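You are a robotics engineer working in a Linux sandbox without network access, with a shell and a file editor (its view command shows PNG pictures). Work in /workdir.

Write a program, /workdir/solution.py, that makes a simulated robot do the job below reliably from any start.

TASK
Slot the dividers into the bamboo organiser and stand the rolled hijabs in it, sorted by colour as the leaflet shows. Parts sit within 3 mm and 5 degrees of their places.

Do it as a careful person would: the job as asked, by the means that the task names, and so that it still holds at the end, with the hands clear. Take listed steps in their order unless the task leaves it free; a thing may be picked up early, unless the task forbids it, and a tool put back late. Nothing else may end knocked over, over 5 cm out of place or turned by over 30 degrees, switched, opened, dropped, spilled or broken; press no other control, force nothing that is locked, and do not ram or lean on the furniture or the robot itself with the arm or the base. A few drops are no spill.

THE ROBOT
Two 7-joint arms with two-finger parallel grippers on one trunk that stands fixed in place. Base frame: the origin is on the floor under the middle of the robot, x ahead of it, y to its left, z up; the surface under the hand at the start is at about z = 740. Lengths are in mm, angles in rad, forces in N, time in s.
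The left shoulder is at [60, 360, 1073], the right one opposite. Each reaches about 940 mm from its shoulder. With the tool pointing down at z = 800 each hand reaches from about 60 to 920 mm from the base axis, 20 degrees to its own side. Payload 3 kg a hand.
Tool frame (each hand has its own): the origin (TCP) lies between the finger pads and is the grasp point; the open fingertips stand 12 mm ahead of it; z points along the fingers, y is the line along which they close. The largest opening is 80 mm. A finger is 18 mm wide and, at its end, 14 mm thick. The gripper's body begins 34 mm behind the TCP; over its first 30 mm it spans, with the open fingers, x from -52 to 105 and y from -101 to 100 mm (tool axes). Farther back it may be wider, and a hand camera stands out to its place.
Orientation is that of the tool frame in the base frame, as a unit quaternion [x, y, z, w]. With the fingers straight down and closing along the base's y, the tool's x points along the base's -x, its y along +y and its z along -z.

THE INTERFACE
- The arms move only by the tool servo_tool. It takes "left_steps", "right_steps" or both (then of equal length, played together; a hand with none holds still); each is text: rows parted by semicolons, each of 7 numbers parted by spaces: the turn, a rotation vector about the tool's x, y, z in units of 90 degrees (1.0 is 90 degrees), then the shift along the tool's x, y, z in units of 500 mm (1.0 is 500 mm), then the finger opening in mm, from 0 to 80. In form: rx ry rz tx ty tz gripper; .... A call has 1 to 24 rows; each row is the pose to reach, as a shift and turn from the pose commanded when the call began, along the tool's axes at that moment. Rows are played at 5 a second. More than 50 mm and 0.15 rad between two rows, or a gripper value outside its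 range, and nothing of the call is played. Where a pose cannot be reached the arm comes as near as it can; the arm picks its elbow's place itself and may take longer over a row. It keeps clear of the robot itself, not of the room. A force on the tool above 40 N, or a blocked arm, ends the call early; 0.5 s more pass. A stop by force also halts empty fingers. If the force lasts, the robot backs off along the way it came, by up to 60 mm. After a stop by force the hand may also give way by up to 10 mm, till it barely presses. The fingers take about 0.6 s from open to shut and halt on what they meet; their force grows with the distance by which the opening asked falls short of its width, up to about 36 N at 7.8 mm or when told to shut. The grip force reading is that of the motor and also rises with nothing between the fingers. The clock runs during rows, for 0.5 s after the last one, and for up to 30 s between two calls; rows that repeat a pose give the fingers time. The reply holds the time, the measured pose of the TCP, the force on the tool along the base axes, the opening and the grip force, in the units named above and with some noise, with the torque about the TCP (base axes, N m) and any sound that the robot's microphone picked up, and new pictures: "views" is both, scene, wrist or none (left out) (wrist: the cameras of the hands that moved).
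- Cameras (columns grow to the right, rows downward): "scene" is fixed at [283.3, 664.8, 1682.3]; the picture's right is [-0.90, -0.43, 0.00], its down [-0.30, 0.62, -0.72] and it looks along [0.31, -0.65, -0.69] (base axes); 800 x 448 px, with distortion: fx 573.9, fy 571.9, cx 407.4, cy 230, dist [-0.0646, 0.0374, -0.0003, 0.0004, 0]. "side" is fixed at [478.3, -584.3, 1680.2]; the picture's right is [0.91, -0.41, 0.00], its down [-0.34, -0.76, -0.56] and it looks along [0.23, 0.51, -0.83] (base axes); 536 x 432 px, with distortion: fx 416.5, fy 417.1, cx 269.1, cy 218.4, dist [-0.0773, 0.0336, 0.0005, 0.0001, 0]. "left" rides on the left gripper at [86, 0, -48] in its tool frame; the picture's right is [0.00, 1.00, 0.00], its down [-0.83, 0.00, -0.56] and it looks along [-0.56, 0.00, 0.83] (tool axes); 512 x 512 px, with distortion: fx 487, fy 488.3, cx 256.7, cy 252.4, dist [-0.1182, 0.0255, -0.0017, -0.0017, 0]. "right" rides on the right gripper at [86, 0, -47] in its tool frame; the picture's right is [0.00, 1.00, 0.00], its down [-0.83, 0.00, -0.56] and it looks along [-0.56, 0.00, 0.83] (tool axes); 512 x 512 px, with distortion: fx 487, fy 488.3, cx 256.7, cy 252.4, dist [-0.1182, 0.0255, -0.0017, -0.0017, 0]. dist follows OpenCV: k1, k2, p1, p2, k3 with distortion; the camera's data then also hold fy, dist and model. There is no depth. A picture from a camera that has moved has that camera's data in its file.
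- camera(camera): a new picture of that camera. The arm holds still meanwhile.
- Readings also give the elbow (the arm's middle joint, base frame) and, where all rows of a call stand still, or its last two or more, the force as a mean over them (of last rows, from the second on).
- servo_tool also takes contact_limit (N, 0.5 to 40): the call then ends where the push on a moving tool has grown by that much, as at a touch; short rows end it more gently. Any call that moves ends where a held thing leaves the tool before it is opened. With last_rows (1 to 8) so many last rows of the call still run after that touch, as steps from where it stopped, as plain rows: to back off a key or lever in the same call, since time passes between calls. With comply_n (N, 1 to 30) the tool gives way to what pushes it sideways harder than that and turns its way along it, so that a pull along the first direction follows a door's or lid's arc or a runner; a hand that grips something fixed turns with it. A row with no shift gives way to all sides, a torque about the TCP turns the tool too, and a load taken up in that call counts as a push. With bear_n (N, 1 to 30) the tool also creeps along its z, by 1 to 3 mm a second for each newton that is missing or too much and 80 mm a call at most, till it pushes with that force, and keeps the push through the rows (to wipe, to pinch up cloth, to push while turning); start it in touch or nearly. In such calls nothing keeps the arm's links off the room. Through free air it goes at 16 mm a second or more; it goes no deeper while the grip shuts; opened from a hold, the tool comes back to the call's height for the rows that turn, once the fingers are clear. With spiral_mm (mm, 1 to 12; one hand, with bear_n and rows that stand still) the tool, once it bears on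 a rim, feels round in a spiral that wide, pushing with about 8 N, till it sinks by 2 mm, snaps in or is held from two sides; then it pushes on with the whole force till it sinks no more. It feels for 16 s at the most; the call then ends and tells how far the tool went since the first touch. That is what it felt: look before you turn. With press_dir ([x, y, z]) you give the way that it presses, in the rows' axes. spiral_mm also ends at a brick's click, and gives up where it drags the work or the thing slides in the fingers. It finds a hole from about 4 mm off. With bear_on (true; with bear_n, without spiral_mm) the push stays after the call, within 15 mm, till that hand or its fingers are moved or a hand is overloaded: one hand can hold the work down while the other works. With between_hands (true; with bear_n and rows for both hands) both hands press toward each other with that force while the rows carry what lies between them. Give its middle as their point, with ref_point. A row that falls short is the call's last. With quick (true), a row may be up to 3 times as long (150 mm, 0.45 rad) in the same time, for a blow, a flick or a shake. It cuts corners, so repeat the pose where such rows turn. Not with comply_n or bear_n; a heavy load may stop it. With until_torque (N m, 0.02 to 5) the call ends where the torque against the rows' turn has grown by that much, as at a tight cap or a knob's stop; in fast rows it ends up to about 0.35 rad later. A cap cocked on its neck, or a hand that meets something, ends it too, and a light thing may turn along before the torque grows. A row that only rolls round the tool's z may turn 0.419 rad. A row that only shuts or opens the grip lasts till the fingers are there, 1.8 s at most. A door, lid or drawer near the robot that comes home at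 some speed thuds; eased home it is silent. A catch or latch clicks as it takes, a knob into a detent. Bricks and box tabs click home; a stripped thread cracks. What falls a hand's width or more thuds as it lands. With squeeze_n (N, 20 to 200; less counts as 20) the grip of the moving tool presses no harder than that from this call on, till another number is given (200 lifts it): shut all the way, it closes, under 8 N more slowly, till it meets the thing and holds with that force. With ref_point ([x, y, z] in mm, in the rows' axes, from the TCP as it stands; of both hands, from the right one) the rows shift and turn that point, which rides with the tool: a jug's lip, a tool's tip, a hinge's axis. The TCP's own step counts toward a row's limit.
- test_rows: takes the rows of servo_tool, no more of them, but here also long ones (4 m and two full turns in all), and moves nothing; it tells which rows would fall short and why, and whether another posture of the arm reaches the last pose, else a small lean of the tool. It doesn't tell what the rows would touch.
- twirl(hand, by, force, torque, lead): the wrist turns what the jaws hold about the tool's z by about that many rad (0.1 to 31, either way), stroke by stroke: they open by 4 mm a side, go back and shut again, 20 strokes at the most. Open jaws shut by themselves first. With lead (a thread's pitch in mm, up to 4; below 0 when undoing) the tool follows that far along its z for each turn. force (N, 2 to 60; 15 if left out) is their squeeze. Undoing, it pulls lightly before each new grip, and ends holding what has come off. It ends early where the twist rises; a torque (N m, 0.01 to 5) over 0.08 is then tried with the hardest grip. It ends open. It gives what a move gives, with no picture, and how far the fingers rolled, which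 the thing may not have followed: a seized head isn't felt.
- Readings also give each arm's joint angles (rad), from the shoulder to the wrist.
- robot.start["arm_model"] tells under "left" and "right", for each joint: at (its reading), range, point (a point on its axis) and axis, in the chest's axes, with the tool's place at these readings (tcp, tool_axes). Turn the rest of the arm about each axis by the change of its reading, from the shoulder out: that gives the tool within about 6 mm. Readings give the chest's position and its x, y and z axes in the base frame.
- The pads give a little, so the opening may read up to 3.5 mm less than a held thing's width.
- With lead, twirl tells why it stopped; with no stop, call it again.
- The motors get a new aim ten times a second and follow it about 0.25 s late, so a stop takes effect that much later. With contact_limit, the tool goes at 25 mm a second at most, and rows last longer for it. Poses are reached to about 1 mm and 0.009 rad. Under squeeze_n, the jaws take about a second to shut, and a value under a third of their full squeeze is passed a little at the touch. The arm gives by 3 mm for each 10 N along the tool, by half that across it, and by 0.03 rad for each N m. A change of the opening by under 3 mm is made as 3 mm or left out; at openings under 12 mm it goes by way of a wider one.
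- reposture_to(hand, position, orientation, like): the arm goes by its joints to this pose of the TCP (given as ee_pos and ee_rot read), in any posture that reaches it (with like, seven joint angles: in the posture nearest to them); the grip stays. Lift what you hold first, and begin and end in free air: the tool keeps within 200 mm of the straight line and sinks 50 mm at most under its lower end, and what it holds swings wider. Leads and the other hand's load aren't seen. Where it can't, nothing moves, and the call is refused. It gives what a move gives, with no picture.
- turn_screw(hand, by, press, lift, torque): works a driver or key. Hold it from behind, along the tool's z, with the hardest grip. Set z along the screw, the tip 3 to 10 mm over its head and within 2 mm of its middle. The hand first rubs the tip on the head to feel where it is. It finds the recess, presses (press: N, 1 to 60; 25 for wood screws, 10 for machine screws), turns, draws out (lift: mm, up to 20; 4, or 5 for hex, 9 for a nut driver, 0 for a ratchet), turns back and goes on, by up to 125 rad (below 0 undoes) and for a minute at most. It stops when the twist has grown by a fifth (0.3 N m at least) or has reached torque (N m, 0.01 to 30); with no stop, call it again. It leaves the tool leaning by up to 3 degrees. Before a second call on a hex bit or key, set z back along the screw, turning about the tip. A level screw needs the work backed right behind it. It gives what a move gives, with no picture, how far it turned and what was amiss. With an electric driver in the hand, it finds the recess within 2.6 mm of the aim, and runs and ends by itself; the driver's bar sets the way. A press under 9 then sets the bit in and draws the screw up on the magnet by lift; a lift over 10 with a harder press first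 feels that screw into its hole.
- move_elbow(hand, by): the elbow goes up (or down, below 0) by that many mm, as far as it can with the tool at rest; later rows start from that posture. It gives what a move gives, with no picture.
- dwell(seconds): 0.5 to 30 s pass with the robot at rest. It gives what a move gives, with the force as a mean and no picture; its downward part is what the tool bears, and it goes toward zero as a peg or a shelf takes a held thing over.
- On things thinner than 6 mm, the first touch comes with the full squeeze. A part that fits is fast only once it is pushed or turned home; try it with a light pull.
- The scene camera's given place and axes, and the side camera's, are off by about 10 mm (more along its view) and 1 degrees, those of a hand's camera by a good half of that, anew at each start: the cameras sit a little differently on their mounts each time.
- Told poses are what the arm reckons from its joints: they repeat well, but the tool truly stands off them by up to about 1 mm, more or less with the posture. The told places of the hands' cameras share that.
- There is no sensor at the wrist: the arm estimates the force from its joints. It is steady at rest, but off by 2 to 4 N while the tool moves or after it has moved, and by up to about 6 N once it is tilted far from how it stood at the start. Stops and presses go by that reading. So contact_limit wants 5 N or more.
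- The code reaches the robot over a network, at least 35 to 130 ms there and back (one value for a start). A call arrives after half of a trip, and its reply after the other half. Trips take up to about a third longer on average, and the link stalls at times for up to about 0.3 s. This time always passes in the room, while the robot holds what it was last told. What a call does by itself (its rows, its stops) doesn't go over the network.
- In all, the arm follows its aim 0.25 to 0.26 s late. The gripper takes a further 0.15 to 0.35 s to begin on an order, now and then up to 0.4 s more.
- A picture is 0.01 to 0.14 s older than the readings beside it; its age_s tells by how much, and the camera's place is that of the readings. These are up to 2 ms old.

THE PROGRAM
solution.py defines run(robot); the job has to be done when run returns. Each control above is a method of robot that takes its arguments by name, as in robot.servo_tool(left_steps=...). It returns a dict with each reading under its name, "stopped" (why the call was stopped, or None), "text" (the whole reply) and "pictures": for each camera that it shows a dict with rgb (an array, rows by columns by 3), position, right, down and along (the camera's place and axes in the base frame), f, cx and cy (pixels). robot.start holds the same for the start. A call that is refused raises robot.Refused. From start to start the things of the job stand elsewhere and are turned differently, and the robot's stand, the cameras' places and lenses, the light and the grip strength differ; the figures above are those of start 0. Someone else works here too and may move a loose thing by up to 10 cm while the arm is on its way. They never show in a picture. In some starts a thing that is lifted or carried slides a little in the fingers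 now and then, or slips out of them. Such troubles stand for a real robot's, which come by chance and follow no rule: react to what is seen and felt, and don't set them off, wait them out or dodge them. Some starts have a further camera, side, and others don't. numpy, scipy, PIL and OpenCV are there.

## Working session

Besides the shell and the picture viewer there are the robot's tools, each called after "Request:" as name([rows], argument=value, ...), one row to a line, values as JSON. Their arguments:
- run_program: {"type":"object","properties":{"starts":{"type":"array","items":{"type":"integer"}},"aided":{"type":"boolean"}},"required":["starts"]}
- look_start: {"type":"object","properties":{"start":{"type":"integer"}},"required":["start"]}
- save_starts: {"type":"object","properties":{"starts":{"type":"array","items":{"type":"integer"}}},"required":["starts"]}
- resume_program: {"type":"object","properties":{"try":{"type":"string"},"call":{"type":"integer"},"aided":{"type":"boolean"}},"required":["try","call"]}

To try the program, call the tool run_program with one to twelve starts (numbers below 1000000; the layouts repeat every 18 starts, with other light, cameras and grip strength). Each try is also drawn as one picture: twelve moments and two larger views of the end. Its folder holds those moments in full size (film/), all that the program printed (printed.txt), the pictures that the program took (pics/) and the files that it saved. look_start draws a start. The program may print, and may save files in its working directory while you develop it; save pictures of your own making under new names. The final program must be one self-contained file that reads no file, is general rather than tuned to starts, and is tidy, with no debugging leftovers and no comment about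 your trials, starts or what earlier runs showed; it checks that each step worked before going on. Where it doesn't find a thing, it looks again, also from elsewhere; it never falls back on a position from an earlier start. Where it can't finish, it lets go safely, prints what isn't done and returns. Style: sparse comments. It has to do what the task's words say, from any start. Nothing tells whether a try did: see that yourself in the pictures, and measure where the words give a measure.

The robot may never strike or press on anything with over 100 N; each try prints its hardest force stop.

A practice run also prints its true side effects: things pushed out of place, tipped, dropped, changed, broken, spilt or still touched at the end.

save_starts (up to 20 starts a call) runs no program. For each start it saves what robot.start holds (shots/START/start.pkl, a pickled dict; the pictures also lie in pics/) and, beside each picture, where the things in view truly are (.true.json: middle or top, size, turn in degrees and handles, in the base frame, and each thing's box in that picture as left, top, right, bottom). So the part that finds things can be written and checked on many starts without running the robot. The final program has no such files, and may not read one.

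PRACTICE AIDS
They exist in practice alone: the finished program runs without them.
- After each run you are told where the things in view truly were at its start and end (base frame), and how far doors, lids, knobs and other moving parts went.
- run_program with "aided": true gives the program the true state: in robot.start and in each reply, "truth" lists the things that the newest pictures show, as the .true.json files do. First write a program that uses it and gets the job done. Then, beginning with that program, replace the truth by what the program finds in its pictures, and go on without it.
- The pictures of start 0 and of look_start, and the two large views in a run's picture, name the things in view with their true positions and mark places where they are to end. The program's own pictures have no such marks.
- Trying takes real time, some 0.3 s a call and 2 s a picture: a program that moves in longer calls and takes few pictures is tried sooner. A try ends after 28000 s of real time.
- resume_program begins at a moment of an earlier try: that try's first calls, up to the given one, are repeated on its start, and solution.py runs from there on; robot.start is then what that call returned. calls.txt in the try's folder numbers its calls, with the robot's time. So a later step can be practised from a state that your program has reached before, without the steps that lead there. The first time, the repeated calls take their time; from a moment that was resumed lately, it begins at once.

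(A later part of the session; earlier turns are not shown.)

```bash
cd /workdir; cat dev/p4_job.py
```

```text
# ---------------------------------------------------------------- the job

GROOVES = ([(True, shift(0, y, FLOOR + LONG_HALF[2] - TRAY_HALF[2])) for y in LONG_GROOVES]
           + [(False, shift(x, 0, FLOOR + SHORT_HALF[2] - TRAY_HALF[2]) @ turn('z', 90)) for x in SHORT_GROOVES])
CELLS = {colour: shift(x, y, FLOOR + ROLL_HALF[2] - TRAY_HALF[2])
         for row, y in zip(PLAN, (64.3, 0, -64.3)) for colour, x in zip(row, (-96.3, -32, 32, 96.3))}
NO_PLAN = (np.inf, None, None, None)
ATTEMPTS = 8


def face_holds(divider, pitches):
    """Ways to hold a divider by its faces at the top edge, each with its drawback."""
    offsets = (0, 16, -16, 32, -32, 48, -48, 80, -80) if divider.is_long else (0, 16, -16, 48, -48, 62, -62)
    return [(abs(offset) / 25 + abs(pitch) / 5 + (divider.is_long and offset == 0), tool((offset, 0, 28), yaw, pitch))
            for yaw, pitch, offset in itertools.product((0, 180), pitches, offsets)]


def leaned(divider, hold, lean, above=0.0):
    """The hand astride the standing divider, and once the grip has tipped it on its foot."""
    foot = shift(z=-divider.half[2])
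    grasp = divider.pose @ foot @ turn('x', lean) @ inv(foot) @ hold
    straddle = grasp.copy()
    straddle[:3, 3] = (divider.pose @ shift(z=above) @ hold)[:3, 3]
    return straddle, grasp


def require(condition, trouble):
    if not condition:
        raise Trouble(trouble)


class Job:
    def __init__(self, robot):
        self.robot = robot
        self.arms = [Arm(robot, 'left'), Arm(robot, 'right')]
        self.scene = Scene()
        self.awkward = []

    # moving about

    def other(self, arm):
        return self.arms[arm is self.arms[0]]

    def nearer(self, point):
        return self.arms[int(point[1] < 0)]

    def holder(self):
        return next((arm for arm in self.arms if arm.held), None)

    def shun(self, arm, pose, trouble):
        """Gives up a step, and makes later plans avoid this pose."""
        self.awkward.append((arm, pose))
        raise Trouble(trouble)

    def reach(self, arm, *stops, goal=None, **options):
        if not arm.move(*stops, **options):
            self.shun(arm, stops[-1] if goal is None else goal, 'the %s hand was held up' % arm.name)

    def travel(self, arm, pose, grip=None, height=TRAVEL, goal=None):
        stops = [pose]
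        if np.linalg.norm(pose[:2, 3] - arm.aim[:2, 3]) > 15 or apart(arm.aim, pose)[1] > 12:
            stops = [at_height(p, height) for p in (arm.aim, pose) if p[2, 3] < height - 5] + stops
        self.reach(arm, *stops, goal=goal, grip=grip, rest=1)
        if not arm.held:
            arm.ease()

    def park(self, arm):
        place = tool((520, arm.side * 490, 1080))
        if apart(arm.aim, place)[0] > 10:
            self.travel(arm, place)

    def view(self, arm, target, distance, yaw=0.0, pitch=-15.0):
        pose = arm.viewpoint(np.array(target, float), distance, yaw, pitch)
        if pose is not None:
            self.park(self.other(arm))
            self.travel(arm, pose, None if arm.held else 80)
        return arm.look()

    def cost(self, arm, pose, opening, but=(), touch=0):
        """How awkward it is for the arm to come down to this pose; inf where it can't."""
        way = [backed(pose, by) for by in ((0,) if slant(pose) < 20 else (0, 25, 50, 75))]
        reach = min(arm.spare_reach(p) for p in (pose, way[-1], at_height(way[-1], max(TRAVEL, pose[2, 3]))))
        if reach < 4 or slant(pose) > 52:
            return np.inf
        room = min(self.scene.room(p, opening, but, touch) for p in way)
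        failures = sum(a is arm and np.linalg.norm(p[:2, 3] - pose[:2, 3]) < 20 and apart(p, pose)[1] < 7
                       for a, p in self.awkward)
        return np.inf if room < 3 else 20 / reach + 15 / room + abs(arm.roll(pose) + 20) / 150 + 3 * failures

    def lay(self, arm, place):
        """Lowers the held thing until it rests at this place, lets go and backs off."""
        thing, hand = arm.held, place @ inv(arm.in_hand)
        self.park(self.other(arm))
        self.travel(arm, raised(hand, 35), goal=hand)
        for _ in range(2):
            if arm.pose[2, 3] > hand[2, 3] + 6:
                arm.move(raised(hand, -5), step=3, contact_limit=8)
        arm.release(arm.opening + 16)
        self.scene.lose(thing)
        self.reach(arm, backed(arm.aim, 50), step=12)

    # finding things

    def calibrate(self, arm):
        s = arm.side
        for x, y in ((600, 30 * s), (600, -120 * s), (500, 120 * s), (700, 0), (600, 30 * s)):
            first = self.view(arm, (x, y, RIM), 440, 0, -12)
            tray, score = find_tray([first])
            if score < 0.25:
                continue
            views = [self.view(arm, (*tray.at[:2], RIM), 340, s * yaw, pitch)
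                     for yaw, pitch in ((55, -15), (0, 8), (-60, -20), (-125, -5))]
            mount, share = calibrate(views, [first], tray)
            if share > 0.8:
                arm.mount = mount
                return tray, [first] + views
        raise Trouble("the organiser wasn't found")

    def survey(self):
        scene = self.scene = Scene()
        views, pairs = [], []
        for arm in self.arms:
            tray, seen = self.calibrate(arm)
            if scene.tray and np.linalg.norm(scene.tray.at - tray.at) < 8:
                arm.rebase(scene.tray.at - tray.at, seen)
            else:
                scene.tray = tray
            x, y = tray.at[:2]
            pairs.append([self.view(arm, (x + 215, y + arm.side * out, RIM), 330, 0, 0) for out in (30, 150)])
            seen += pairs[-1] + [self.view(arm, (x + ahead, y + arm.side * 255, RIM + 28), 370, 0, -22)
                                 for ahead in (110, -130)]
            arm.align_readings()
            for view in seen:
                scene.note_rolls(view)
            views += seen
        front, back = (e or 0.0 for e in label_evidence(views, scene.tray, scene.rolls))
        require(abs(front - back) > 0.15, "the organiser's label wasn't made out")
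        if back > front:
            scene.tray.pose = scene.tray.pose @ turn('z', 180)
        scene.leaflet = find_leaflet(pairs)
        require(scene.leaflet, "the leaflet wasn't found")
        scene.spare = find_racked(pairs[0] + pairs[1], True, [scene.tray], scene.solids())
        self.sweep(lambda: len(scene.rolls) >= len(CELLS), scene.tray.at, views)

    def sweep(self, done, near, seen=()):
        """Looks over the table for standing rolls from one place outwards, until done() holds."""
        spots = np.array([(x, y, RIM + 28) for x in range(260, 901, 40) for y in range(-500, 461, 40)], float)
        spots = spots[self.scene.leaflet.distance(spots) > 60]
        spots = spots[np.argsort(np.linalg.norm(spots - near, axis=1))]
        for view in seen:
            spots = spots[~shows_tops(view, spots)]
        while len(spots) and not done():
            target = spots[np.linalg.norm(spots - spots[0], axis=1) < 130].mean(0)
            view = self.view(self.nearer(target), target, 370, 0, -25)
            self.scene.note_rolls(view)
            spots = spots[1:][~shows_tops(view, spots[1:])]

    def look_round(self, at):
        arm = self.nearer(at)
        views = [self.view(arm, (*at[:2], TABLE + 45), 380, arm.side * yaw, pitch)
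                 for yaw, pitch in ((60, 0), (0, -28), (-15, 5), (-85, 0), (-150, -5))]
        for view in views:
            self.scene.note_rolls(view)
        return views

    def search(self, find, near):
        """Looks round one place after another, from this one outwards, till find(views, place) gives a thing."""
        places = [np.array([x, y, RIM]) for x in (380, 700) for y in (-340, -50, 240)]
        for place in [near] + sorted(places, key=lambda p: np.linalg.norm(p - near)):
            thing = find(self.look_round(place), place)
            if thing and np.linalg.norm((thing.at - place)[:2]) > 100:
                thing = find(self.look_round(thing.at), thing.at)
            if thing:
                return thing
        raise Trouble("it wasn't found")

    def overlook_tray(self, arm):
        """A view of the tray from above, wherever it has got to."""
        scene = self.scene
        for yaw in (0, 40, -40):
            view = self.view(arm, (*scene.tray.at[:2], RIM), 330, yaw, -25)
            pose = scene.sight_tray(view)
            if pose is not None:
                scene.move_tray(pose)
                return view
            wide = self.view(arm, (*scene.tray.at[:2], RIM), 480, yaw, -25)
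            guess = find_tray([wide])[0].pose
            if guess[:3, 0] @ scene.tray.pose[:3, 0] < 0:
                guess = guess @ turn('z', 180)
            pose = scene.sight_tray(wide, guess)
            if pose is not None:
                scene.move_tray(pose)
        raise Trouble("the organiser wasn't found")

    def find_divider(self, is_long):
        """The nearest divider of this kind in its rack, freshly measured."""
        scene = self.scene
        x, y = scene.tray.at[:2]
        known = sorted((d.at for d in scene.spare if d.racked and d.is_long == is_long), key=lambda at: at[0])
        side = 1 if is_long else -1
        targets = known[:1] + [(x + 200, y + side * out, RIM - 29) for out in (140, 0, 280, -140, -280)]
        rest = [d for d in scene.spare if not d.racked or d.is_long != is_long]
        for target in targets:
            for _ in range(3):
                view = self.view(self.nearer(target), target, 300, 0, 0)
                found = find_racked([view], is_long, [scene.tray] + rest, scene.tray.parts() + scene.rolls)
                if not found:
                    break
                scene.spare = rest + found
                scene.note_rolls(view)
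                if np.linalg.norm(found[0].at - target) < 45:
                    return found[0]
                target = found[0].at
        scene.spare = rest
        scene.lost_dividers.append(np.array(targets[0]))
        raise Trouble("it wasn't found")

    def find_lost_divider(self, is_long, groove):
        """The divider last lost, however it lies, and whether it is down in this groove."""
        scene = self.scene
        scene.spare = [d for d in scene.spare if d.racked]
        seated = []

        def find(views, place):
            seated[:] = [scene.seated(views, is_long, groove)]
            return seated[0] or find_fallen_divider(views, is_long, scene.solids())

        divider = self.search(find, scene.lost_dividers[-1])
        scene.lost_dividers[-1] = divider.at
        return divider, divider is seated[0]

    def find_roll(self, colour):
        """The standing roll of this colour; one that has fallen is stood up first."""
        scene = self.scene

        def find(views, place):
            roll = scene.roll(colour)
            if roll and roll.stands and top_evidence(views, roll) > 0:
                return roll
            scene.rolls = [r for r in scene.rolls if r.colour not in (colour, None)]
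            return find_fallen_roll(views, typical, scene.solids(), place)

        typical = scene.shades[colour]
        if colour not in scene.strays:
            near = scene.last_seen.get(colour, scene.tray.at)
            self.sweep(lambda: scene.roll(colour), near)
            if scene.roll(colour):
                return scene.roll(colour)
            scene.strays[colour] = near
        for _ in range(5):
            scene.forget(scene.roll(colour))
            roll = self.search(find, scene.strays[colour])
            if roll in scene.rolls:
                del scene.strays[colour]
                return roll
            roll.colour, scene.strays[colour] = colour, roll.at
            self.put_aside(self.lift_fallen_roll(roll))
        raise Trouble("it won't stand")

    # dividers

    def plan_seat(self, arm, divider, hold, groove, but=()):
        """The cost of the better way round to put a held divider in, and that place in the tray."""
        places = [groove @ turn('z', flip) for flip in (0, 180)]
        costs = [self.cost(arm, self.scene.tray.pose @ place @ hold, 18, [divider, *but]) for place in places]
        return min(costs), places[int(np.argmin(costs))]

    def plan_divider(self, divider, groove, but=()):
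        """The best (cost, arm, hold, lean) for taking a divider; lean is None for a hold by its long edges."""
        best, ignored = NO_PLAN, [divider, *but]
        pitches = (0, 8, -8) if divider.racked else (0, 8, -8, 20, -20)
        for arm, (base, hold) in itertools.product(self.arms, face_holds(divider, pitches)):
            if base > best[0]:
                continue
            base += self.plan_seat(arm, divider, hold, groove, but)[0]
            for lean in (0, 3, -3, 6, -6, 9, -9, 12, -12):
                total = base + abs(lean) / 2.5
                if total < best[0]:
                    total += max(self.cost(arm, pose, 18, ignored) for pose in leaned(divider, hold, lean))
                if total < best[0]:
                    best = (total, arm, hold, lean)
        across = [(10, 0, 0)] + [(4, pitch, lean) for pitch in (0, 15, -15, 30, -30) for lean in (0, 7, -7)]
        for arm, side, yaw, offset, (depth, pitch, lean) in itertools.product(
                self.arms, (90, -90), (0, 180), span(divider.half[0] - 16, 16), across):
            hold = shift(offset) @ turn('x', side) @ tool((0, 0, depth), yaw, pitch, lean)
            total = 8 + depth / 6 + abs(pitch) / 12 + abs(lean) / 3 + abs(abs(offset) - 64) / 20
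            if total < best[0]:
                total += self.cost(arm, divider.pose @ hold, 70, ignored, touch=17 - depth)
            if total < best[0]:
                best = (total, arm, hold, None)
        return best

    def plan_handover(self, arm, groove):
        """The best (cost, the divider's pose in the air, the other hand's hold)."""
        taker, divider, given = self.other(arm), arm.held, inv(arm.in_hand)
        best = NO_PLAN[:3]
        for base, hold in face_holds(divider, (0, 8, -8)):
            points = carry(hold, np.vstack(hand_points(30)))
            gap = min(solid.distance(points).min() for solid in hand_solids(given, arm.opening))
            if gap < 12:
                continue
            base += 100 / gap + self.plan_seat(taker, divider, hold, groove)[0]
            for yaw in range(0, 360, 15):
                pose = shift(500, 0, 1010) @ turn('z', yaw) @ turn('x', -45 * np.sign(given[1, 2]))
                total = base + 8 * (0.71 - taker.side * pose[1, 2])
                if total < best[0]:
                    total += self.cost(arm, pose @ given, 58, [divider]) + self.cost(taker, pose @ hold, 30, [divider])
                if total < best[0]:
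                    best = (total, pose, hold)
        return best

    def post_spotter(self, arm, divider, hold, groove):
        """Sets the other arm where its camera sees most of a divider that this one holds over the groove."""
        spotter, tray = self.other(arm), self.scene.tray
        hanging = Divider(raised(tray.pose @ self.plan_seat(arm, divider, hold, groove)[1], 70), divider.is_long)
< truncated lines 318-385 >
...lf.other(arm), arm.held
        _, pose, hold = self.plan_handover(arm, groove)
        require(hold is not None, "it can't be handed over")
        self.park(taker)
        self.travel(arm, pose @ inv(arm.in_hand), height=1010)
        divider.pose = arm.pose @ arm.in_hand
        self.travel(taker, leaned(divider, hold, 0, 70)[0], 80, goal=divider.pose @ hold)
        self.pinch(taker, divider, hold, 0, 32)
        arm.release(76)
        self.reach(arm, backed(arm.aim, 70), step=15)
        self.park(arm)

    def spot(self, arm):
        """This hand's own view of its work, and the other's in this hand's reckoning."""
        own, view = arm.look(), self.other(arm).look()
        view.blockers += hand_solids(arm.pose, arm.opening)
        require(self.scene.refine_tray(own) and self.scene.anchor(view), 'the organiser has been moved')
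        return own, view

    def measure_hold(self, arm):
        """Finds how the divider has slid or turned between the fingers."""
        scene, divider = self.scene, arm.held
        view = self.spot(arm)[1]
        others = scene.solids([divider])
        for wide in (3, 1):
            search_edges([view], divider, {0: wide * span(4, 0.5), 2: wide * span(5, 0.5),
                                           4: wide * span(0.07, 0.005)}, others)
        share, _ = fit_edges([view], divider, (5, 0, 5, 0, 0.06, 0), others)
        print('   hold', round(share, 2), _)
        require(share > 0.5, "it isn't seen in the hand")
        arm.in_hand = inv(arm.pose) @ divider.pose

    def insert(self, arm, groove):
        """Slides the held divider down its grooves; it is still held afterwards."""
        scene, divider = self.scene, arm.held
        place = self.plan_seat(arm, divider, inv(arm.in_hand), groove)[1]

        def hand(above, nudge=(0, 0)):
            return raised(scene.tray.pose @ place @ shift(*nudge), above) @ inv(arm.in_hand)

        divider.pose = arm.aim @ arm.in_hand
        start = raised(arm.aim, max(0, RIM + 51 - divider.lowest))
        height = max(start[2, 3], at_height(hand(0), 912)[2, 3])
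        halfway = shift(*(hand(0) - start)[:2, 3] / 2) @ start
        self.reach(arm, start, halfway, at_height(hand(0), height), hand(88), goal=hand(0), rest=1)
        for nudge in ((0, 0), (0, 0), (0, 1.2), (0, -1.2), (1.2, 0), (-1.2, 0)):
            for _ in range(3):
                self.measure_hold(arm)
                off = apart(arm.pose, hand(88))
                print('   off', untwist(inv(raised(scene.tray.pose @ place, 88)) @ divider.pose) * [1, 1, 1, 57, 57, 57])
                if off[0] < 3 and off[1] < 1.5:
                    break
                self.reach(arm, hand(88), rest=1)
            self.reach(arm, hand(64, nudge), step=10, rest=1)
            arm.settle(hand(64, nudge), 0.6)
            entered, before = arm.move(hand(46, nudge), step=2, contact_limit=8), arm.in_hand
            self.measure_hold(arm)
            print('   entry', apart(before, arm.in_hand))
            if entered and apart(before, arm.in_hand)[1] < 1.5:
                arm.move(raised(arm.aim, -45.5), step=4, contact_limit=10)
                if arm.pose[2, 3] < hand(16)[2, 3]:
                    return
            print('  NOTE entry failed', nudge)
            self.reach(arm, at_height(arm.aim, hand(88)[2, 3]), step=10, rest=1)
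        raise Trouble("it didn't go into its grooves")

    def slot(self, is_long, groove):
        scene = self.scene
        if not self.holder() and scene.lost_dividers:
            divider, seated = self.find_lost_divider(is_long, groove)
            if seated:
                return scene.fit(divider, groove)
            scene.spare.append(divider)
            require(self.lift_divider(divider, groove) or not scene.over_tray(divider), "the hand can't get at it")
        elif self.holder() and slant(inv(self.holder().in_hand)) < 50:
            self.post_spotter(self.holder(), self.holder().held, inv(self.holder().in_hand), groove)
        if not self.holder():
            require(self.lift_divider(self.find_divider(is_long), groove), "the hand can't get at it")
        arm = self.holder()
        divider = arm.held
        if slant(inv(arm.in_hand)) > 50:
            self.hand_over(arm, groove)
            arm = self.holder()
            self.post_spotter(arm, divider, inv(arm.in_hand), groove)
        self.insert(arm, groove)
        arm.release(18)
        scene.lose(divider)
        self.reach(arm, raised(arm.aim, 110), rest=1)
        require(scene.seated(self.spot(arm), is_long, groove), "it isn't right down in its grooves")
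        scene.fit(divider, groove)

    # rolls

    def plan_stand(self, arm, roll, hold, place):
        """The cost of the best turn for standing a held roll down, with the fingers on a diagonal, and that turn."""
        diagonal = 45 - heading(hold @ FLIP)
        return min((self.cost(arm, place @ turn('z', diagonal + yaw) @ hold, 60, [roll]), diagonal + yaw)
                   for yaw in range(0, 360, 90))

    def plan_roll(self, roll, place):
        """The best (cost, arm, hold) for taking a standing roll to this place, or to any."""
        best = NO_PLAN[:3]
        for arm, pitch in itertools.product(self.arms, (0, 6, 12, 18)):
            hold = tool((0, 0, ROLL_HALF[2] - 17), 0, pitch)
            base = pitch / 4 - arm.side * roll.at[1] / 300
            if base > best[0]:
                continue
            cost, yaw = min((self.cost(arm, roll.pose @ turn('z', yaw) @ hold, 66, [roll]), yaw)
                            for yaw in range(0, 360, 15))
            total = base + cost + (0 if place is None else self.plan_stand(arm, roll, hold, place)[0])
            if total < best[0]:
                best = (total, arm, turn('z', yaw) @ hold)
        return best

    def plan_aside(self, arm, roll, hold, away_from=None):
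        """The best (cost, pose) on the table for a held roll: standing, or else lying ready to be stood up."""
        stands = slant(hold) < 50
        rest = shift(z=ROLL_HALF[2]) if stands else shift(z=ROLL_HALF[0]) @ turn('y', 90)
        spin = turn('z', -np.degrees(np.arctan2(hold[1, 2], hold[0, 2])))
        spots = [spot for spot in self.scene.free_spots(roll.at, 62 if slant(hold) < 20 else 80)
                 if away_from is None or away_from.distance(spot) > 150]
        best = NO_PLAN[:2]
        for (rank, spot), yaw in itertools.product(enumerate(spots[:150:5]), range(0, 360, 30)):
            place, total = shift(*spot) @ turn('z', yaw) @ rest, rank / 5
            if total < best[0]:
                total += self.cost(arm, place @ spin @ hold, 66, [roll])
            if total < best[0] and not stands:
                total += min(self.cost(a, place @ tool((0, 0, 29), 0, 45) @ turn('z', 180), 66, [roll]) for a in self.arms)
            if total < best[0]:
                best = (total, place @ spin)
        return best

    def grip_roll(self, arm, roll, hold):
        grasp = roll.pose @ hold
        self.reach(arm, grasp, step=5, contact_limit=8)
        arm.move(grip=0)
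        if not 43 < arm.opening < 51:
            self.scene.lose(roll)
            self.shun(arm, grasp, 'the grip missed it')
        arm.take(roll)
        arm.in_hand[1, 3] = 0
        return arm

    def lift_fallen_roll(self, roll):
        plans, palm = [], hand_points(66)[1]
        for angle, along, spin, facing in itertools.product(range(0, 136, 15), (29, 15, 0, -15, -29),
                                                            range(-180, 180, 20), (0, 180)):
            hold = turn('z', spin) @ tool((0, 0, along), 0, angle) @ turn('z', facing)
            grasp = roll.pose @ hold
            if slant(grasp) < 50 and roll.distance(carry(grasp, palm)).min() > 2:
                base = slant(grasp) / 25 + 4 * abs(grasp[2, 1]) + (angle / 25 if angle < 50 else 6 + abs(along) / 30)
                plans += [(base + self.cost(arm, grasp, 66), arm, hold) for arm in self.arms]
        plans = sorted((plan for plan in plans if plan[0] < np.inf), key=lambda plan: plan[0])
        plans = [(cost + self.plan_aside(arm, roll, hold)[0], arm, hold) for cost, arm, hold in plans[:10]]
        cost, arm, hold = min(plans + [NO_PLAN[:3]], key=lambda plan: plan[0])
        require(cost < np.inf, "the hand can't get at it")
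        print('   fallen', roll.colour, roll.at, round(slant(roll.pose @ FLIP)), arm.name, round(cost, 1), round(slant(hold)), round(slant(roll.pose @ hold)))
        self.park(self.other(arm))
        self.travel(arm, backed(roll.pose @ hold, 55), 66, goal=roll.pose @ hold)
        self.grip_roll(arm, roll, hold)
        self.reach(arm, raised(arm.aim, 40), step=10)
        return arm

    def fetch_roll(self, colour, place=None):
        scene = self.scene
        roll = self.find_roll(colour)
        _, arm, hold = self.plan_roll(roll, None if place is None else scene.tray.pose @ place)
        if arm is None and place is not None:
            self.clear_away(colour)
            raise Trouble("one hand can't take it all the way")
        require(arm, "the hand can't get at it")
        self.park(self.other(arm))
        self.travel(arm, raised(roll.pose @ hold, 75), 66)
        expected = roll.at
        scene.note_rolls(arm.look())
        if roll.seen_in < scene.pictures:
            scene.forget(roll)
        require(scene.roll(colour) is roll and np.linalg.norm(roll.at - expected) < 8, 'it has been moved')
        self.reach(arm, raised(roll.pose @ hold, 36))
        return self.grip_roll(arm, roll, hold)

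    def put_aside(self, arm, away_from=None):
        place = self.plan_aside(arm, arm.held, inv(arm.in_hand), away_from)[1]
        require(place is not None, 'there is no room to put it down')
        self.lay(arm, place)

    def clear_away(self, colour, away_from=None):
        self.put_aside(self.fetch_roll(colour), away_from)
        self.find_roll(colour)

    def set_down(self, arm, cell):
        scene, roll = self.scene, arm.held
        place = cell @ turn('z', self.plan_stand(arm, roll, inv(arm.in_hand), scene.tray.pose @ cell)[1])

        def hand(above):
            return raised(scene.tray.pose @ place, above) @ inv(arm.in_hand)

        self.travel(arm, at_height(hand(0), 932), height=932)
        self.reach(arm, hand(88), rest=1)
        require(scene.refine_tray(arm.look()), 'the organiser has been moved')
        self.reach(arm, hand(68), step=10)
        if arm.move(hand(3), step=4, contact_limit=10, rest=1):
            arm.settle(hand(3))
            arm.move(hand(0.3), contact_limit=10)
        require(arm.pose[2, 3] < hand(25)[2, 3], "it didn't go into its cell")
        arm.release(60)
        roll.pose = shift(*(scene.tray.pose @ place)[:3, 3])
        self.reach(arm, raised(arm.aim, 60))

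    def misplacement(self, roll, colour):
        return np.linalg.norm(roll.at - (self.scene.tray.pose @ CELLS[colour])[:3, 3])

    def stand(self, colour):
        scene = self.scene
        for roll in scene.rolls:
            if roll.colour not in (colour, None) and self.misplacement(roll, colour) < 30:
                self.clear_away(roll.colour)
        arm = self.fetch_roll(colour, CELLS[colour])
        self.set_down(arm, CELLS[colour])
        scene.note_rolls(self.overlook_tray(arm))
        roll = scene.roll(colour)
        require(roll and roll.seen_in == scene.pictures, "it isn't seen standing in its cell")
        print('   placed', colour, self.misplacement(roll, colour))
        require(self.misplacement(roll, colour) < 1.7, "it doesn't stand in the middle of its cell")

    def check_rolls(self):
        self.scene.note_rolls(self.overlook_tray(self.nearer(self.scene.tray.at)))
        for colour in CELLS:
            roll = self.find_roll(colour)
            print('   check', colour, self.misplacement(roll, colour))
            if self.misplacement(roll, colour) > 2.4:
                self.stand(colour)

    # the whole

    def withdraw(self):
        for arm in sorted(self.arms, key=lambda a: a.held is not None):
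            low = arm.aim[2, 3] < TRAVEL - 25
            if not arm.held and (low or self.holder()):
                if arm.grip < arm.opening - 1:
                    arm.move(grip=arm.opening + 12)
                arm.move(backed(arm.aim, 45), step=15)
            if arm.aim[2, 3] < TRAVEL - 25:
                arm.move(at_height(arm.aim, TRAVEL), step=20)

    def recover(self):
        """After a step has failed: hands up, the tray found afresh, and every roll standing."""
        self.withdraw()
        if self.scene.leaflet:
            arm = self.holder()
            self.overlook_tray(self.other(arm) if arm else self.nearer(self.scene.tray.at))
            if arm and isinstance(arm.held, Roll):
                self.put_aside(arm)
            for colour in list(self.scene.strays):
                self.find_roll(colour)

    def insist(self, step, *arguments):
        """Tries a step till it works; gives the last trouble if it never does."""
        for attempt in range(ATTEMPTS):
            try:
                if attempt:
                    self.recover()
                step(*arguments)
                return None
            except (Trouble, self.robot.Refused) as error:
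                trouble = error
                print('  NOTE', step.__name__, arguments[:1], trouble)
                if isinstance(trouble, Dropped):
                    self.scene.lose(trouble.thing)
        return trouble

    def retire(self):
        """Puts down whatever is still held, and takes the hands away."""
        self.withdraw()
        arm = self.holder()
        if arm and isinstance(arm.held, Roll):
            self.put_aside(arm)
        elif arm:
            spot = shift(*self.scene.free_spots(arm.held.at, 140)[0]) @ shift(z=LONG_HALF[2])
            places = [arm.came_from] + [spot @ turn('z', yaw) for yaw in range(0, 360, 45)]
            self.lay(arm, max(places, key=lambda place: place[2, 3] < RIM + 60 and self.cost(
                arm, place @ inv(arm.in_hand), arm.opening + 16, [arm.held], 13) < np.inf))
        for arm in self.arms:
            self.park(arm)

    def do(self):
        steps = [('looking over the table', self.survey)]
        steps += [('slotting divider %d' % (n + 1), self.slot, *groove) for n, groove in enumerate(GROOVES)]
        steps += [('standing the %s hijab' % colour, self.stand, colour) for colour in CELLS]
        steps += [('checking the hijabs', self.check_rolls)]
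        for done, (_, step, *arguments) in enumerate(steps):
            trouble = self.insist(step, *arguments)
            if trouble:
                print('Not done: %s (%s).' % (', '.join(left[0] for left in steps[done:]), trouble))
                break
        trouble = self.insist(self.retire)
        if trouble:
            print('Not done: taking the hands away (%s).' % trouble)


def run(robot):
    Job(robot).do()
```

```bash
cd /workdir; sed -n 312,392p dev/p4_job.py; cat dev/p3_scene.py
```

```text
        return best

    def post_spotter(self, arm, divider, hold, groove):
        """Sets the other arm where its camera sees most of a divider that this one holds over the groove."""
        spotter, tray = self.other(arm), self.scene.tray
        hanging = Divider(raised(tray.pose @ self.plan_seat(arm, divider, hold, groove)[1], 70), divider.is_long)
        target = (hanging.at + tray.at) / 2 + (0, 0, 10)
        best = (-np.inf, None)
        for turned, distance in itertools.product((0, 20, -20, 40, -40, 180, 160, 200, 140, 220), (420, 370)):
            pose = spotter.aimed(target, distance, heading(hanging.pose) + 90 + turned, 16)
            if spotter.spare_reach(pose) > 15 and pose[0, 3] < hanging.at[0] + 40:
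                eye = (pose @ spotter.camera)[:3, 3]
                points = carry(hanging.pose, hanging.edges(eye)[0])
                hidden = np.any([solid.hides(eye, points, 1.5) for solid in hand_solids(hanging.pose @ hold, 4)], 0)
                aside = spotter.side * (pose[1, 3] - hanging.at[1])
                best = max(best, (np.sum(~hidden) + min(aside, 120), pose), key=lambda entry: entry[0])
        require(best[1] is not None, "the groove can't be watched")
        self.travel(spotter, best[1], 80)

    def pinch(self, arm, divider, hold, lean, opening):
        """From above a divider's top edge, takes it by its faces."""
        view, other, rolls = arm.look(), self.other(arm), self.scene.rolls
        view.blockers += hand_solids(other.pose, other.opening)
        search_edges([view], divider, {1: span(opening / 3, 0.5), 5: span(opening / 900, 0.005)}, rolls)
        share, _ = fit_edges([view], divider, (0, 5, 0, 0, 0, 0.05), rolls)
        print('   hover', arm.name, round(share, 2), _, hold[0, 3], lean)
        straddle, grasp = leaned(divider, hold, lean)
        if share < 0.45:
            self.shun(arm, grasp, 'it has been moved')
        arm.move(grip=opening)
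        self.reach(arm, leaned(divider, hold, lean, 22)[0], goal=grasp)
        self.reach(arm, straddle, goal=grasp, step=3, contact_limit=8)
        arm.move(grasp, grip=0, step=2, rest=5)
        if not 1.5 < arm.opening < 6:
            self.shun(arm, grasp, 'the grip missed it')
        divider.pose = arm.pose @ inv(hold)
        arm.take(divider)

    def lift_divider(self, divider, groove):
        """Takes a divider, first moving any rolls that are in the way; False if the hand can't get at it."""
        scene = self.scene
        _, arm, hold, lean = self.plan_divider(divider, groove)
        while arm is None:
            near = [roll for roll in scene.rolls if divider.distance(roll.top) < 140]
            if self.plan_divider(divider, groove, near)[1] is None:
                return False
            roll = min(near, key=lambda r: (self.plan_divider(divider, groove, [r])[0], divider.distance(r.top)))
            self.clear_away(roll.colour, divider)
            _, arm, hold, lean = self.plan_divider(divider, groove)
        self.overlook_tray(arm)
        if lean is None:
            grasp = divider.pose @ hold
            self.travel(arm, backed(grasp, 30), 70, goal=grasp)
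            arm.move(grasp, step=2, contact_limit=7)
            arm.move(grip=0)
            if not 54 < arm.opening < 60:
                self.shun(arm, grasp, 'the grip missed it')
            arm.take(divider)
            arm.in_hand[1, 3] = 0
            way = raised(arm.aim, 30)
        else:
            hover, grasp = leaned(divider, hold, lean, 70)
            self.travel(arm, hover, 80, goal=grasp)
            self.post_spotter(arm, divider, hold, groove)
            self.pinch(arm, divider, hold, lean, 18)
            way = divider.pose @ shift(z=20) @ hold
        if not divider.racked:
            scene.lost_dividers.pop()
        self.reach(arm, way, step=10)
        return True

    def hand_over(self, arm, groove):
        """Passes a divider that is held by its edges to the other hand, which takes it by its faces."""
        taker, divider = self.other(arm), arm.held
        _, pose, hold = self.plan_handover(arm, groove)
        require(hold is not None, "it can't be handed over")
        self.park(taker)
        self.travel(arm, pose @ inv(arm.in_hand), height=1010)
        divider.pose = arm.pose @ arm.in_hand
        self.travel(taker, leaned(divider, hold, 0, 70)[0], 80, goal=divider.pose @ hold)
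        self.pinch(taker, divider, hold, 0, 32)


# ---------------------------------------------------------------- what is known of the table

def shows_tops(view, tops):
    """Whether a roll's spiral at each of these points could be made out."""
    sight = view.eye - tops
    whole = [view.sees(tops + corner) for corner in itertools.product((-21, 21), (-21, 21), (0,))]
    return np.all(whole, 0) & (np.linalg.norm(sight, axis=1) < 450) & (unit(sight)[:, 2] > 0.7)


class Scene:
    def __init__(self):
        self.tray = self.leaflet = None
        self.rolls, self.spare = [], []
        self.last_seen, self.strays, self.lost_dividers = {}, {}, []
        self.shades = {colour: shade(rgb) for colour, rgb in COLOURS.items()}
        self.pictures = 0

    def roll(self, colour):
        return next((roll for roll in self.rolls if roll.colour == colour), None)

    def loose(self, but=()):
        return [thing for thing in self.rolls + self.spare if thing not in but]

    def solids(self, but=()):
        return self.tray.parts() + self.loose(but) + ([self.leaflet] if self.leaflet else [])

    def room(self, pose, opening, but=(), touch=0):
        """The least gap between the hand at this pose and anything else; the last mm of the fingers may touch."""
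        fingers, body = hand_points(opening)
        points = carry(pose, np.vstack([fingers - (0, 0, touch), body]))
        within = 140 if slant(pose) < 15 else 260
        near = [s for s in self.solids(but) if s.distance(pose[:3, 3]) < within]
        return min([points[:, 2].min() - TABLE] + [s.distance(points).min() for s in near])

    def free_spots(self, near, margin):
        """Places on the table that are this far from everything, the handiest first."""
        far_side = min([self.tray.at[0] + 60] + [d.at[0] - 90 for d in self.spare if d.racked])
        spots = np.array([(x, y, TABLE + 30) for x in np.arange(330, far_side, 20) for y in range(-380, 281, 20)])
        gaps = np.min([solid.distance(spots) for solid in self.solids()], 0)
        spots = spots[gaps > min(margin, gaps.max() - 8)] - (0, 0, 30)
        return sorted(spots, key=lambda p: np.linalg.norm(p - near) / 4 + np.linalg.norm(p - self.tray.at))

    def forget(self, thing):
        self.rolls, self.spare = ([t for t in things if t is not thing] for things in (self.rolls, self.spare))

    def lose(self, thing):
        """Notes that a thing is somewhere near its last place, in a pose that has yet to be seen."""
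        self.forget(thing)
        if isinstance(thing, Roll):
            self.strays[thing.colour] = thing.at
        else:
            self.lost_dividers.append(thing.at)

    def fit(self, divider, groove):
        """Notes that the divider last lost has turned up in this groove."""
        self.lost_dividers.pop()
        self.tray.dividers.append((groove, divider.half))

    def over_tray(self, divider):
        return any(self.tray.covers(p, -WALL) for p in carry(divider.pose, divider.half * list(
            itertools.product(np.linspace(-1, 1, 9), [0], (-1, 1)))))

    def note_rolls(self, view):
        self.pictures += 1
        for top, colour in find_tops(view, RIM + 31):
            z = TABLE + 2 * ROLL_HALF[2] + FLOOR * self.tray.covers(top)
            top = view.eye + (top - view.eye) * (view.eye[2] - z) / (view.eye[2] - top[2])
            roll = next((r for r in self.rolls if np.linalg.norm(r.top - top) < 22
                         and np.linalg.norm(np.median(r.shades, 0) - colour) < 0.25), None)
            if roll is None:
                roll = Roll(np.eye(4))
                self.rolls.append(roll)
            roll.pose, roll.seen_in = shift(*top) @ shift(z=-ROLL_HALF[2]), self.pictures
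            roll.shades.append(colour)
            roll.trail.append(top)
        self.rolls = [roll for roll in self.rolls
                      if roll.seen_in == self.pictures or not shows_tops(view, roll.top[None])[0]]
        self.name_rolls()

    def name_rolls(self):
        if self.rolls:
            shades = np.array([np.median(roll.shades, 0) for roll in self.rolls])
            cost = ((shades[:, None] - shade(list(COLOURS.values()))) ** 2).sum(2)
            cost += np.array([[0.03 * np.tanh((self.pictures - roll.seen_in) / 5)] for roll in self.rolls])
            names = dict(zip(*linear_sum_assignment(cost)))
            for i, roll in enumerate(self.rolls):
                roll.colour = list(COLOURS)[names[i]] if i in names else None
                self.last_seen[roll.colour], self.shades[roll.colour] = roll.at, shades[i]

    def sight_tray(self, view, guess=None, slack=FLAT):
        """Where a picture of the whole tray shows it; None if it isn't near the guess."""
        tray = Tray(self.tray.pose if guess is None else guess)
        search_edges([view], tray, {0: span(6, 1), 1: span(6, 1), 5: span(0.02, 0.01)}, self.loose())
        share, visible = fit_edges([view], tray, slack, self.loose())
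        return tray.pose if share > 0.7 and visible > 100 else None

    def move_tray(self, pose):
        for roll in self.rolls:
            if self.tray.covers(roll.at) and roll.at[2] < RIM:
                roll.pose = pose @ inv(self.tray.pose) @ roll.pose
        self.tray.pose = pose

    def refine_tray(self, view):
        """Takes what a close view of part of the rim adds; False if it gainsays the tray's place."""
        tray = Tray(self.tray.pose)
        share, visible = fit_edges([view], tray, (1.5, 1.5, 0, 0, 0, 0.002), self.loose(), reaches=(7, 3))
        if share > 0.7 and visible > 25:
            self.move_tray(tray.pose)
        return share > 0.4 or visible < 40

    def seated(self, views, is_long, groove):
        """The divider that these views show right down in this groove, if there is one."""
        seat = self.tray.pose @ groove
        divider, others = Divider(seat, is_long), self.solids()
        search_edges(views, divider, {1: span(2, 0.5), 2: span(16, 0.5), 4: span(0.06, 0.01)}, others)
        share, visible = fit_edges(views, divider, (0, 2, 5, 0, 0.05, 0.01), others, reaches=(5, 2.5))
        off = np.abs(untwist(inv(seat) @ divider.pose))
        print('   seated', round(share, 2), visible, off * [1, 1, 1, 57, 57, 57])
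        down = off[2] + 0.6 * divider.half[0] * off[4] < 2.4 and off[1] < 2.6
        return divider if down and share > 0.65 and visible > 40 else None

    def anchor(self, view):
        """Corrects the view so that it shows the tray just where it is held to be."""
        pose = self.sight_tray(view, slack=(3, 3, 2, 0.004, 0.004, 0.02))
        if pose is None or apart(pose, self.tray.pose)[0] > 6:
            return False
        view.pose = self.tray.pose @ inv(pose) @ view.pose
        return True
```

```bash
cd /workdir; cat dev/p2_arm.py; cat dev/drop.py dev/exR.py dev/exD.py dev/dbg.py mk.sh
```

```text
# ---------------------------------------------------------------- the arms

FLIP = np.diag([-1.0, 1.0, -1.0, 1.0])


def tool(at, yaw=0.0, pitch=0.0, lean=0.0):
    """Fingers down; pitch tips them away from the camera, lean towards one finger."""
    return shift(*at) @ turn('z', yaw) @ turn('x', lean) @ turn('y', -pitch) @ FLIP


def hand_points(opening):
    """Points over the fingers, and over the hand's lower surface and the wrist, in the tool frame."""
    def patch(xs, ys, zs):
        return np.array(list(itertools.product(xs, ys, zs)), float)

    across = np.linspace(-1, 1, 5)
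    inner = opening / 2
    fingers = np.vstack([patch(9.5 * across, [inner, inner + 7, inner + 14], [12, 4, -4]),
                         patch(11 * across[::2], [inner + 20], [-12]),
                         patch(11 * across[::2], [inner + 26], [-21])])
    body = np.vstack([patch(18 * across, np.linspace(-92, 92, 19), [-33]),
                      patch(21 * across, [-102, 102], [-43, -62]),
                      patch([-24, 24], np.linspace(-100, 100, 11), [-62]),
                      patch([-52, -40, -29], [-22, 0, 22], [-39]),
                      patch([-52], [-22, 0, 22], [-60, -82]),
                      patch([92], [-13, 0, 13], [-41]), patch([73], [-13, 13], [-54]),
                      patch([112], [-13, 13], [-64]),
                      patch([-42, 42], [-42, 42], [-110, -160, -210, -260])])
    return np.vstack([fingers, fingers * [1, -1, 1]]), body


def finger_solids(pose, opening):
    return [Solid(pose @ shift(0, s * (opening / 2 + out), z), half)
            for s in (-1, 1) for out, z, half in ((8, 3, (10, 8, 10)), (14, -20, (13, 13, 15)))]


def hand_solids(pose, opening):
    return finger_solids(pose, opening) + [
        Solid(pose @ shift(z=-66), (26, 102, 33)), Solid(pose @ shift(-35, 0, -70), (18, 23, 32)),
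        Solid(pose @ shift(72, 0, -72), (42, 18, 32)), Solid(pose @ shift(z=-190), (58, 58, 92), True)]


class Trouble(Exception):
    """A step didn't work out; it may be tried again."""


class Dropped(Trouble):
    def __init__(self, thing):
        super().__init__('it slipped out of the fingers')
        self.thing = thing


class Arm:
    def __init__(self, robot, name):
        self.robot, self.name = robot, name
        self.side = 1 if name == 'left' else -1
        self.base, self.mount, self.bias = np.eye(4), np.eye(4), np.zeros(3)
        self.held = self.in_hand = self.held_width = self.came_from = None
        self.sightings = []
        model = robot.start['arm_model'][name]
        chest = shift(*robot.start['chest position'])
        chest[:3, :3] = np.array(robot.start['chest axes']).T
        joints = carry(chest, model['point'])
        self.shoulder = joints[0]
        self.span = np.linalg.norm(joints[3] - joints[0]) + np.linalg.norm(joints[5] - joints[3])
        self.read(robot.start)
        wrist = carry(inv(self.pose), joints[5])
        self.wrist_back, self.wrist_out = -wrist[2], np.hypot(wrist[0], wrist[1])
        self.aim = self.pose
        self.grip = min(self.opening, 80.0)
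        self.camera = inv(self.pose) @ View(self.picture()).told

    def read(self, reply):
        self.reply = reply
        self.reading = shift(*reply[self.name + '_ee_pos'])
        self.reading[:3, :3] = Rotation.from_quat(reply[self.name + '_ee_rot']).as_matrix()
        self.pose = self.base @ shift(*self.bias) @ self.reading
        self.opening = reply[self.name + '_gripper_width']

    def picture(self):
        return self.robot.camera(camera=self.name)['pictures'][self.name]

    def roll(self, pose):
        """The wrist's last joint at this pose, in degrees."""
        out = pose[:3, 3] - self.wrist_back * pose[:3, 2] - self.shoulder
        bearing = np.degrees(np.arctan2(out @ pose[:3, 1], -out @ pose[:3, 0]))
        return wrap(45 - self.side * bearing) - 45

    def spare_reach(self, pose):
        """By how many mm the arm could stretch further; below 0 the pose is out of reach."""
        out = pose[:3, 3] - self.wrist_back * pose[:3, 2] - self.shoulder
        axial = out @ pose[:3, 2]
        stretch = np.hypot(axial, np.sqrt(max(out @ out - axial ** 2, 0)) - self.wrist_out)
        if not -195 < self.roll(pose) < 108:
            return -100.0
        return min(self.span - stretch, stretch - 250)

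    def between(self, a, b, step):
        """Poses from a to b; the hand turns the way round that the wrist allows."""
        def yaw(pose):
            level = pose[:3, :3] @ FLIP[:3, :3]
            return np.degrees(np.arctan2(level[1, 0] - level[0, 1], level[0, 0] + level[1, 1]))

        swing = wrap(yaw(b) - yaw(a))
        swing += 360 * round((self.side * (self.roll(b) - self.roll(a)) - swing) / 360)
        rest = Rotation.from_matrix(a[:3, :3].T @ turn('z', -swing)[:3, :3] @ b[:3, :3]).as_rotvec()
        angle = np.hypot(np.radians(swing), np.linalg.norm(rest))
        n = int(max(1, np.ceil(np.linalg.norm(b[:3, 3] - a[:3, 3]) / step), np.ceil(angle / 0.125)))
        poses = []
        for k in np.arange(1, n + 1) / n:
            pose = turn('z', k * swing) @ a @ twist([0, 0, 0, *(k * rest)])
            pose[:3, 3] = a[:3, 3] + k * (b[:3, 3] - a[:3, 3])
            if angle > 0.25:
                lack = min(self.spare_reach(a), self.spare_reach(b), 15) - self.spare_reach(pose)
                pose[:2, 3] += unit((self.shoulder - pose[:3, 3])[:2]) * np.clip(1.3 * lack, 0, 40)
            poses.append(pose)
        return poses

    def rows(self, poses):
        steps = [untwist(inv(self.aim) @ pose) for pose in poses]
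        return ';'.join(' '.join('%.6f' % v for v in (*(s[3:] / (np.pi / 2)), *(s[:3] / 500), self.grip))
                        for s in steps)

    def move(self, *stops, grip=None, step=45.0, rest=0, **options):
        """Goes through the given poses; False where the arm was stopped or fell short."""
        if grip is not None:
            self.grip = float(np.clip(grip, 0, 80))
        poses = [self.aim]
        for stop in stops:
            poses += self.between(poses[-1], stop, step)
        poses = poses[1:] + [poses[-1]] * (rest if stops else max(rest, 1))
        may_correct = bool(stops) and not options
        while poses:
            batch, poses = poses[:22], poses[22:]
            self.read(self.robot.servo_tool(**{self.name + '_steps': self.rows(batch)}, **options))
            miss = apart(self.pose, batch[-1])
            stopped = self.reply['stopped'] or ''
            pressed = np.linalg.norm(self.reply[self.name + '_ft_force']) > 12
            arrived = (not stopped and 'short by' not in self.reply['text']
                       and miss[0] < (8 if pressed else 25) and miss[1] < 5)
            self.aim = batch[-1] if arrived and miss[0] < 4 else self.pose
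            if self.held and ('left the tool' in stopped or self.opening < self.held_width - 2.5):
                self.held.pose = self.pose @ self.in_hand
                lost, self.held = self.held, None
                raise Dropped(lost)
            if not arrived:
                return False
            if miss[0] >= 4 and not pressed and (poses or may_correct):
                may_correct, poses = may_correct and bool(poses), batch[-1:] * 2 + poses
        return True

    def settle(self, pose, within=0.4):
        """Works off what the arm's last move fell short of this pose."""
        for _ in range(3):
            if np.linalg.norm((pose - self.pose)[:2, 3]) < within:
                break
            self.aim = self.pose
            self.move(pose, rest=1)

    def rebase(self, offset, views):
        """Shifts this arm's reckoning, and its views, to agree with the other arm's."""
        change = shift(*offset)
        self.base, self.aim, self.pose = (change @ pose for pose in (self.base, self.aim, self.pose))
        for view in views:
            view.pose = change @ view.pose

    def take(self, thing):
        self.held, self.in_hand, self.held_width = thing, inv(self.pose) @ thing.pose, self.opening
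        self.came_from = thing.pose

    def release(self, opening):
        self.held.pose = self.pose @ self.in_hand
        self.held = None
        self.move(grip=opening)

    def ease(self):
        """Lifts an elbow that has drifted sideways, before the shoulder winds up."""
        if 0.6 < abs(self.reply[self.name + '_joint angles'][2]) < 1.55:
            self.read(self.robot.move_elbow(hand=self.name, by=200))

    def look(self):
        view = View(self.picture())
        self.sightings.append((self.reading, view.told))
        view.pose = self.base @ view.told @ self.mount
        view.tool = self.base @ view.told @ inv(self.camera)
        view.blockers = finger_solids(view.tool, self.opening)
        self.aim = self.pose = view.tool
        if self.held:
            self.held.pose = view.tool @ self.in_hand
        return view

    def align_readings(self):
        """Tells the camera's place on the hand from the steady error in the tool's readings."""
        tools, cameras = (np.array(poses) for poses in zip(*self.sightings))
        design = [np.c_[pose[:3, :3], np.eye(3)] for pose in tools] + [np.c_[np.zeros((3, 3)), 0.2 * np.eye(3)]]
        x = np.linalg.lstsq(np.vstack(design), np.r_[(cameras - tools)[:, :3, 3].ravel(), 0, 0, 0], rcond=None)[0]
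        self.camera[:3, :3] = Rotation.from_matrix((inv(tools) @ cameras)[:, :3, :3]).mean().as_matrix()
        self.camera[:3, 3], self.bias = x[:3], x[3:]

    def aimed(self, target, distance, yaw, pitch):
        pose = tool((0, 0, 0), yaw, pitch)
        camera = pose @ self.camera
        pose[:3, 3] = target - distance * camera[:3, 2] - camera[:3, 3]
        return pose

    def viewpoint(self, target, distance, yaw=0.0, pitch=-15.0):
        """A pose within reach, as like the wished one as may be, whose camera looks at the target."""
        for dyaw, dpitch in sorted(itertools.product(range(-90, 91, 15), range(-10, 46, 5)),
                                   key=lambda d: abs(d[0]) / 4 + abs(d[1])):
            pose = self.aimed(target, distance, yaw + dyaw, pitch + dpitch)
            if self.spare_reach(pose) > 15 and pose[2, 3] > TRAVEL - 20:
                return pose
        return None

# forced drops for practice: _DROPS = {number of the carry: share of the way}
_DROPS = {}; _CARRY = [0]; _RNG = []
_take0, _move1 = Arm.take, Arm.move
def _dtake(self, thing):
    _take0(self, thing); _CARRY[0] += 1; self._drop = _DROPS.pop(_CARRY[0], None)
def _fmove(self, *stops, **k):
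    if self.held and getattr(self, '_drop', None) is not None and len(stops) >= 2:
        poses = [self.aim]
        for stop in stops: poses += self.between(poses[-1], stop, 45)
        n = int(np.clip(round(self._drop * (len(poses) - 1)), 0, len(poses) - 1)); self._drop = None
        print('   FORCED DROP', type(self.held).__name__, n, len(poses) - 1, poses[n][:3, 3])
        held, self.held = self.held, None
        if n > 1: _move1(self, *poses[1:n], step=60)
        _move1(self, *poses[max(n, 1) if n else 0:n + 2], grip=70, step=60)
        self.held = held
        return _move1(self, grip=0)
    return _move1(self, *stops, **k)
Arm.take, Arm.move = _dtake, _fmove
_set_down = Job.set_down; _TODO = {'green', 'blue', 'yellow', 'red', 'white', 'tan', 'black'}
def _xset(self, arm, cell):
    if not _RNG: _RNG.append(np.random.default_rng(int(abs(self.scene.tray.at[0]) * 100)))
    if arm.held.colour in _TODO:
        _TODO.discard(arm.held.colour); arm._drop = _RNG[0].uniform(0.5, 0.9)
    return _set_down(self, arm, cell)
Job.set_down = _xset
_insert = Job.insert; _SEEN = set()
def _xinsert(self, arm, groove):
    if not _RNG: _RNG.append(np.random.default_rng(int(abs(self.scene.tray.at[0]) * 100)))
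    n = len(self.scene.tray.dividers)
    if n not in _SEEN:
        _SEEN.add(n); arm._drop = _RNG[0].choice([0, 0.1, _RNG[0].uniform(0.1, 1), _RNG[0].uniform(0.1, 1)])
    return _insert(self, arm, groove)
Job.insert = _xinsert
Job.stand = Job.check_rolls = lambda *a: None


import pickle, traceback, sys
np.set_printoptions(precision=1, suppress=True, linewidth=200)
_LOG = []; _CALLS = []
_look, _run, _move = Arm.look, run, Arm.move
class _Spy:
    def __init__(self, robot): self._r = robot; self.last = None; self.n = 0
    def __getattr__(self, k):
        v = getattr(self._r, k)
        if k in ('start', 'Refused'): return v
        def f(**a):
            self.n += 1; self.last = r = v(**a)
            for arm in (_JOB[0].arms if hasattr(_JOB[0], 'arms') else ()):
                if arm.held is not None and arm.name + '_ee_pos' in r:
                    _CALLS.append((self.n, r['time'], arm.name, type(arm.held).__name__, arm.in_hand, r[arm.name + '_ee_pos'], r[arm.name + '_ee_rot'], r[arm.name + '_gripper_width'], r['stopped'], r.get('truth'), [l for l in r['text'].split('\n') if 'sound' in l or 'hear' in l]))
            return r
        return f
def _dlook(self):
    v = _look(self)
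    d = dict(v.__dict__); d['rgb'] = cv2.imencode('.png', v.rgb.astype('u1'))[1]
    d['blockers'] = [(b.pose, b.half, b.is_round) for b in v.blockers]
    d['held'] = None if self.held is None else (type(self.held).__name__, self.held.half, self.in_hand)
    d['truth'] = self.robot.last.get('truth'); d['call'] = self.robot.n; d['opening'] = self.opening
    d['mount'] = self.mount; d['base'] = self.base; d['camera'] = self.camera
    sc = _JOB[0].scene
    d['tray'] = None if sc.tray is None else (sc.tray.pose, list(sc.tray.dividers))
    d['leaflet'] = sc.leaflet and sc.leaflet.pose
    d['rolls'] = [(r.pose, r.colour) for r in sc.rolls]
    print('  #%d look %s call %d %s' % (len(_LOG), self.name, self.robot.n, sys._getframe(1).f_code.co_name), np.round(self.reply[self.name + '_joint angles'], 1))
    _LOG.append((self.name, sys._getframe(1).f_code.co_name, d))
    return v
def _dmove(self, *a, **k):
    ok = _move(self, *a, **k)
    if not ok: print('  !! call', self.robot.n, self.name, sys._getframe(1).f_code.co_name, 'stopped:', self.reply['stopped'], self.pose[:3, 3], self.reply[self.name + '_ft_force'], self.opening, '' if self.reply['stopped'] else [l for l in self.reply['text'].split('\n') if ':' not in l[:20] or 'short' in l][:2], self.reply[self.name + '_joint angles'])
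    return ok
Arm.look, Arm.move = _dlook, _dmove
_JOB = []
_init = Job.__init__
def _dinit(self, robot): _JOB.append(self); _init(self, robot)
Job.__init__ = _dinit
def _true_err(job, truth, colour):
    tt = [t for t in truth if 'organ' in t['name']]
    if not tt: return None
    T = job.scene.tray.pose.copy(); T[:3, 3] = tt[0]['centre']; T = T @ shift(0, 1, 0)
    c = CELLS[colour][:3, 3]; c = np.r_[np.round(c[:2] / 32) * 32, c[2]]
    e = [carry(inv(T), t['centre']) - c for t in truth if 'roll' in t['name']]
    e = min(e, key=np.linalg.norm)
    return e[:2] if np.linalg.norm(e) < 20 else None
_release = Arm.release
def _drelease(self, opening):
    job = _JOB[0]; self._pred = carry(inv(job.scene.tray.pose), (self.pose @ self.in_hand)[:3, 3]); self._rot = (inv(job.scene.tray.pose) @ self.pose)[:2, :2]
    job._last = self
    return _release(self, opening)
Arm.release = _drelease
_stand = Job.stand
def _dstand(self, colour):
    try: _stand(self, colour)
    finally:
        r = self.scene.roll(colour); truth = self.arms[0].robot.last.get('truth')
        if r is not None and self.scene.tray.covers(r.at) and not self.holder() and truth:
            c = np.round(CELLS[colour][:2, 3] / 32) * 32; a = self._last; t = _true_err(self, truth, colour)
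            print('   ERR', colour, a.name, *np.round(np.r_[a._pred[:2] - c, carry(inv(self.scene.tray.pose), r.at)[:2] - c, (np.nan, np.nan) if t is None else t, a._rot.ravel()], 2))
Job.stand = _dstand
def run(robot):
    out = sys.stdout; sys.stdout = open('dbg.txt', 'w')
    try: _run(_Spy(robot))
    except Exception: traceback.print_exc(file=sys.stdout)
    finally: pickle.dump(_LOG, open('log.pkl', 'wb'))
    pickle.dump(_CALLS, open('calls.pkl', 'wb'))
    sys.stdout.close(); sys.stdout = out
    print(''.join([l for l in open('dbg.txt') if 'Not done' in l or 'Error' in l or 'NOTE' in l][-4:])[:400], end='')
    print('END', _JOB[0].arms[0].reply['time'], _JOB[0].arms[1].reply['time'])
cd /workdir/dev; cat p0_geom.py p1_vision.py p1b_fallen.py p2_arm.py p3_scene.py p4_job.py $1 > ../solution.py; python3 -m py_compile ../solution.py && wc -l ../solution.py
```

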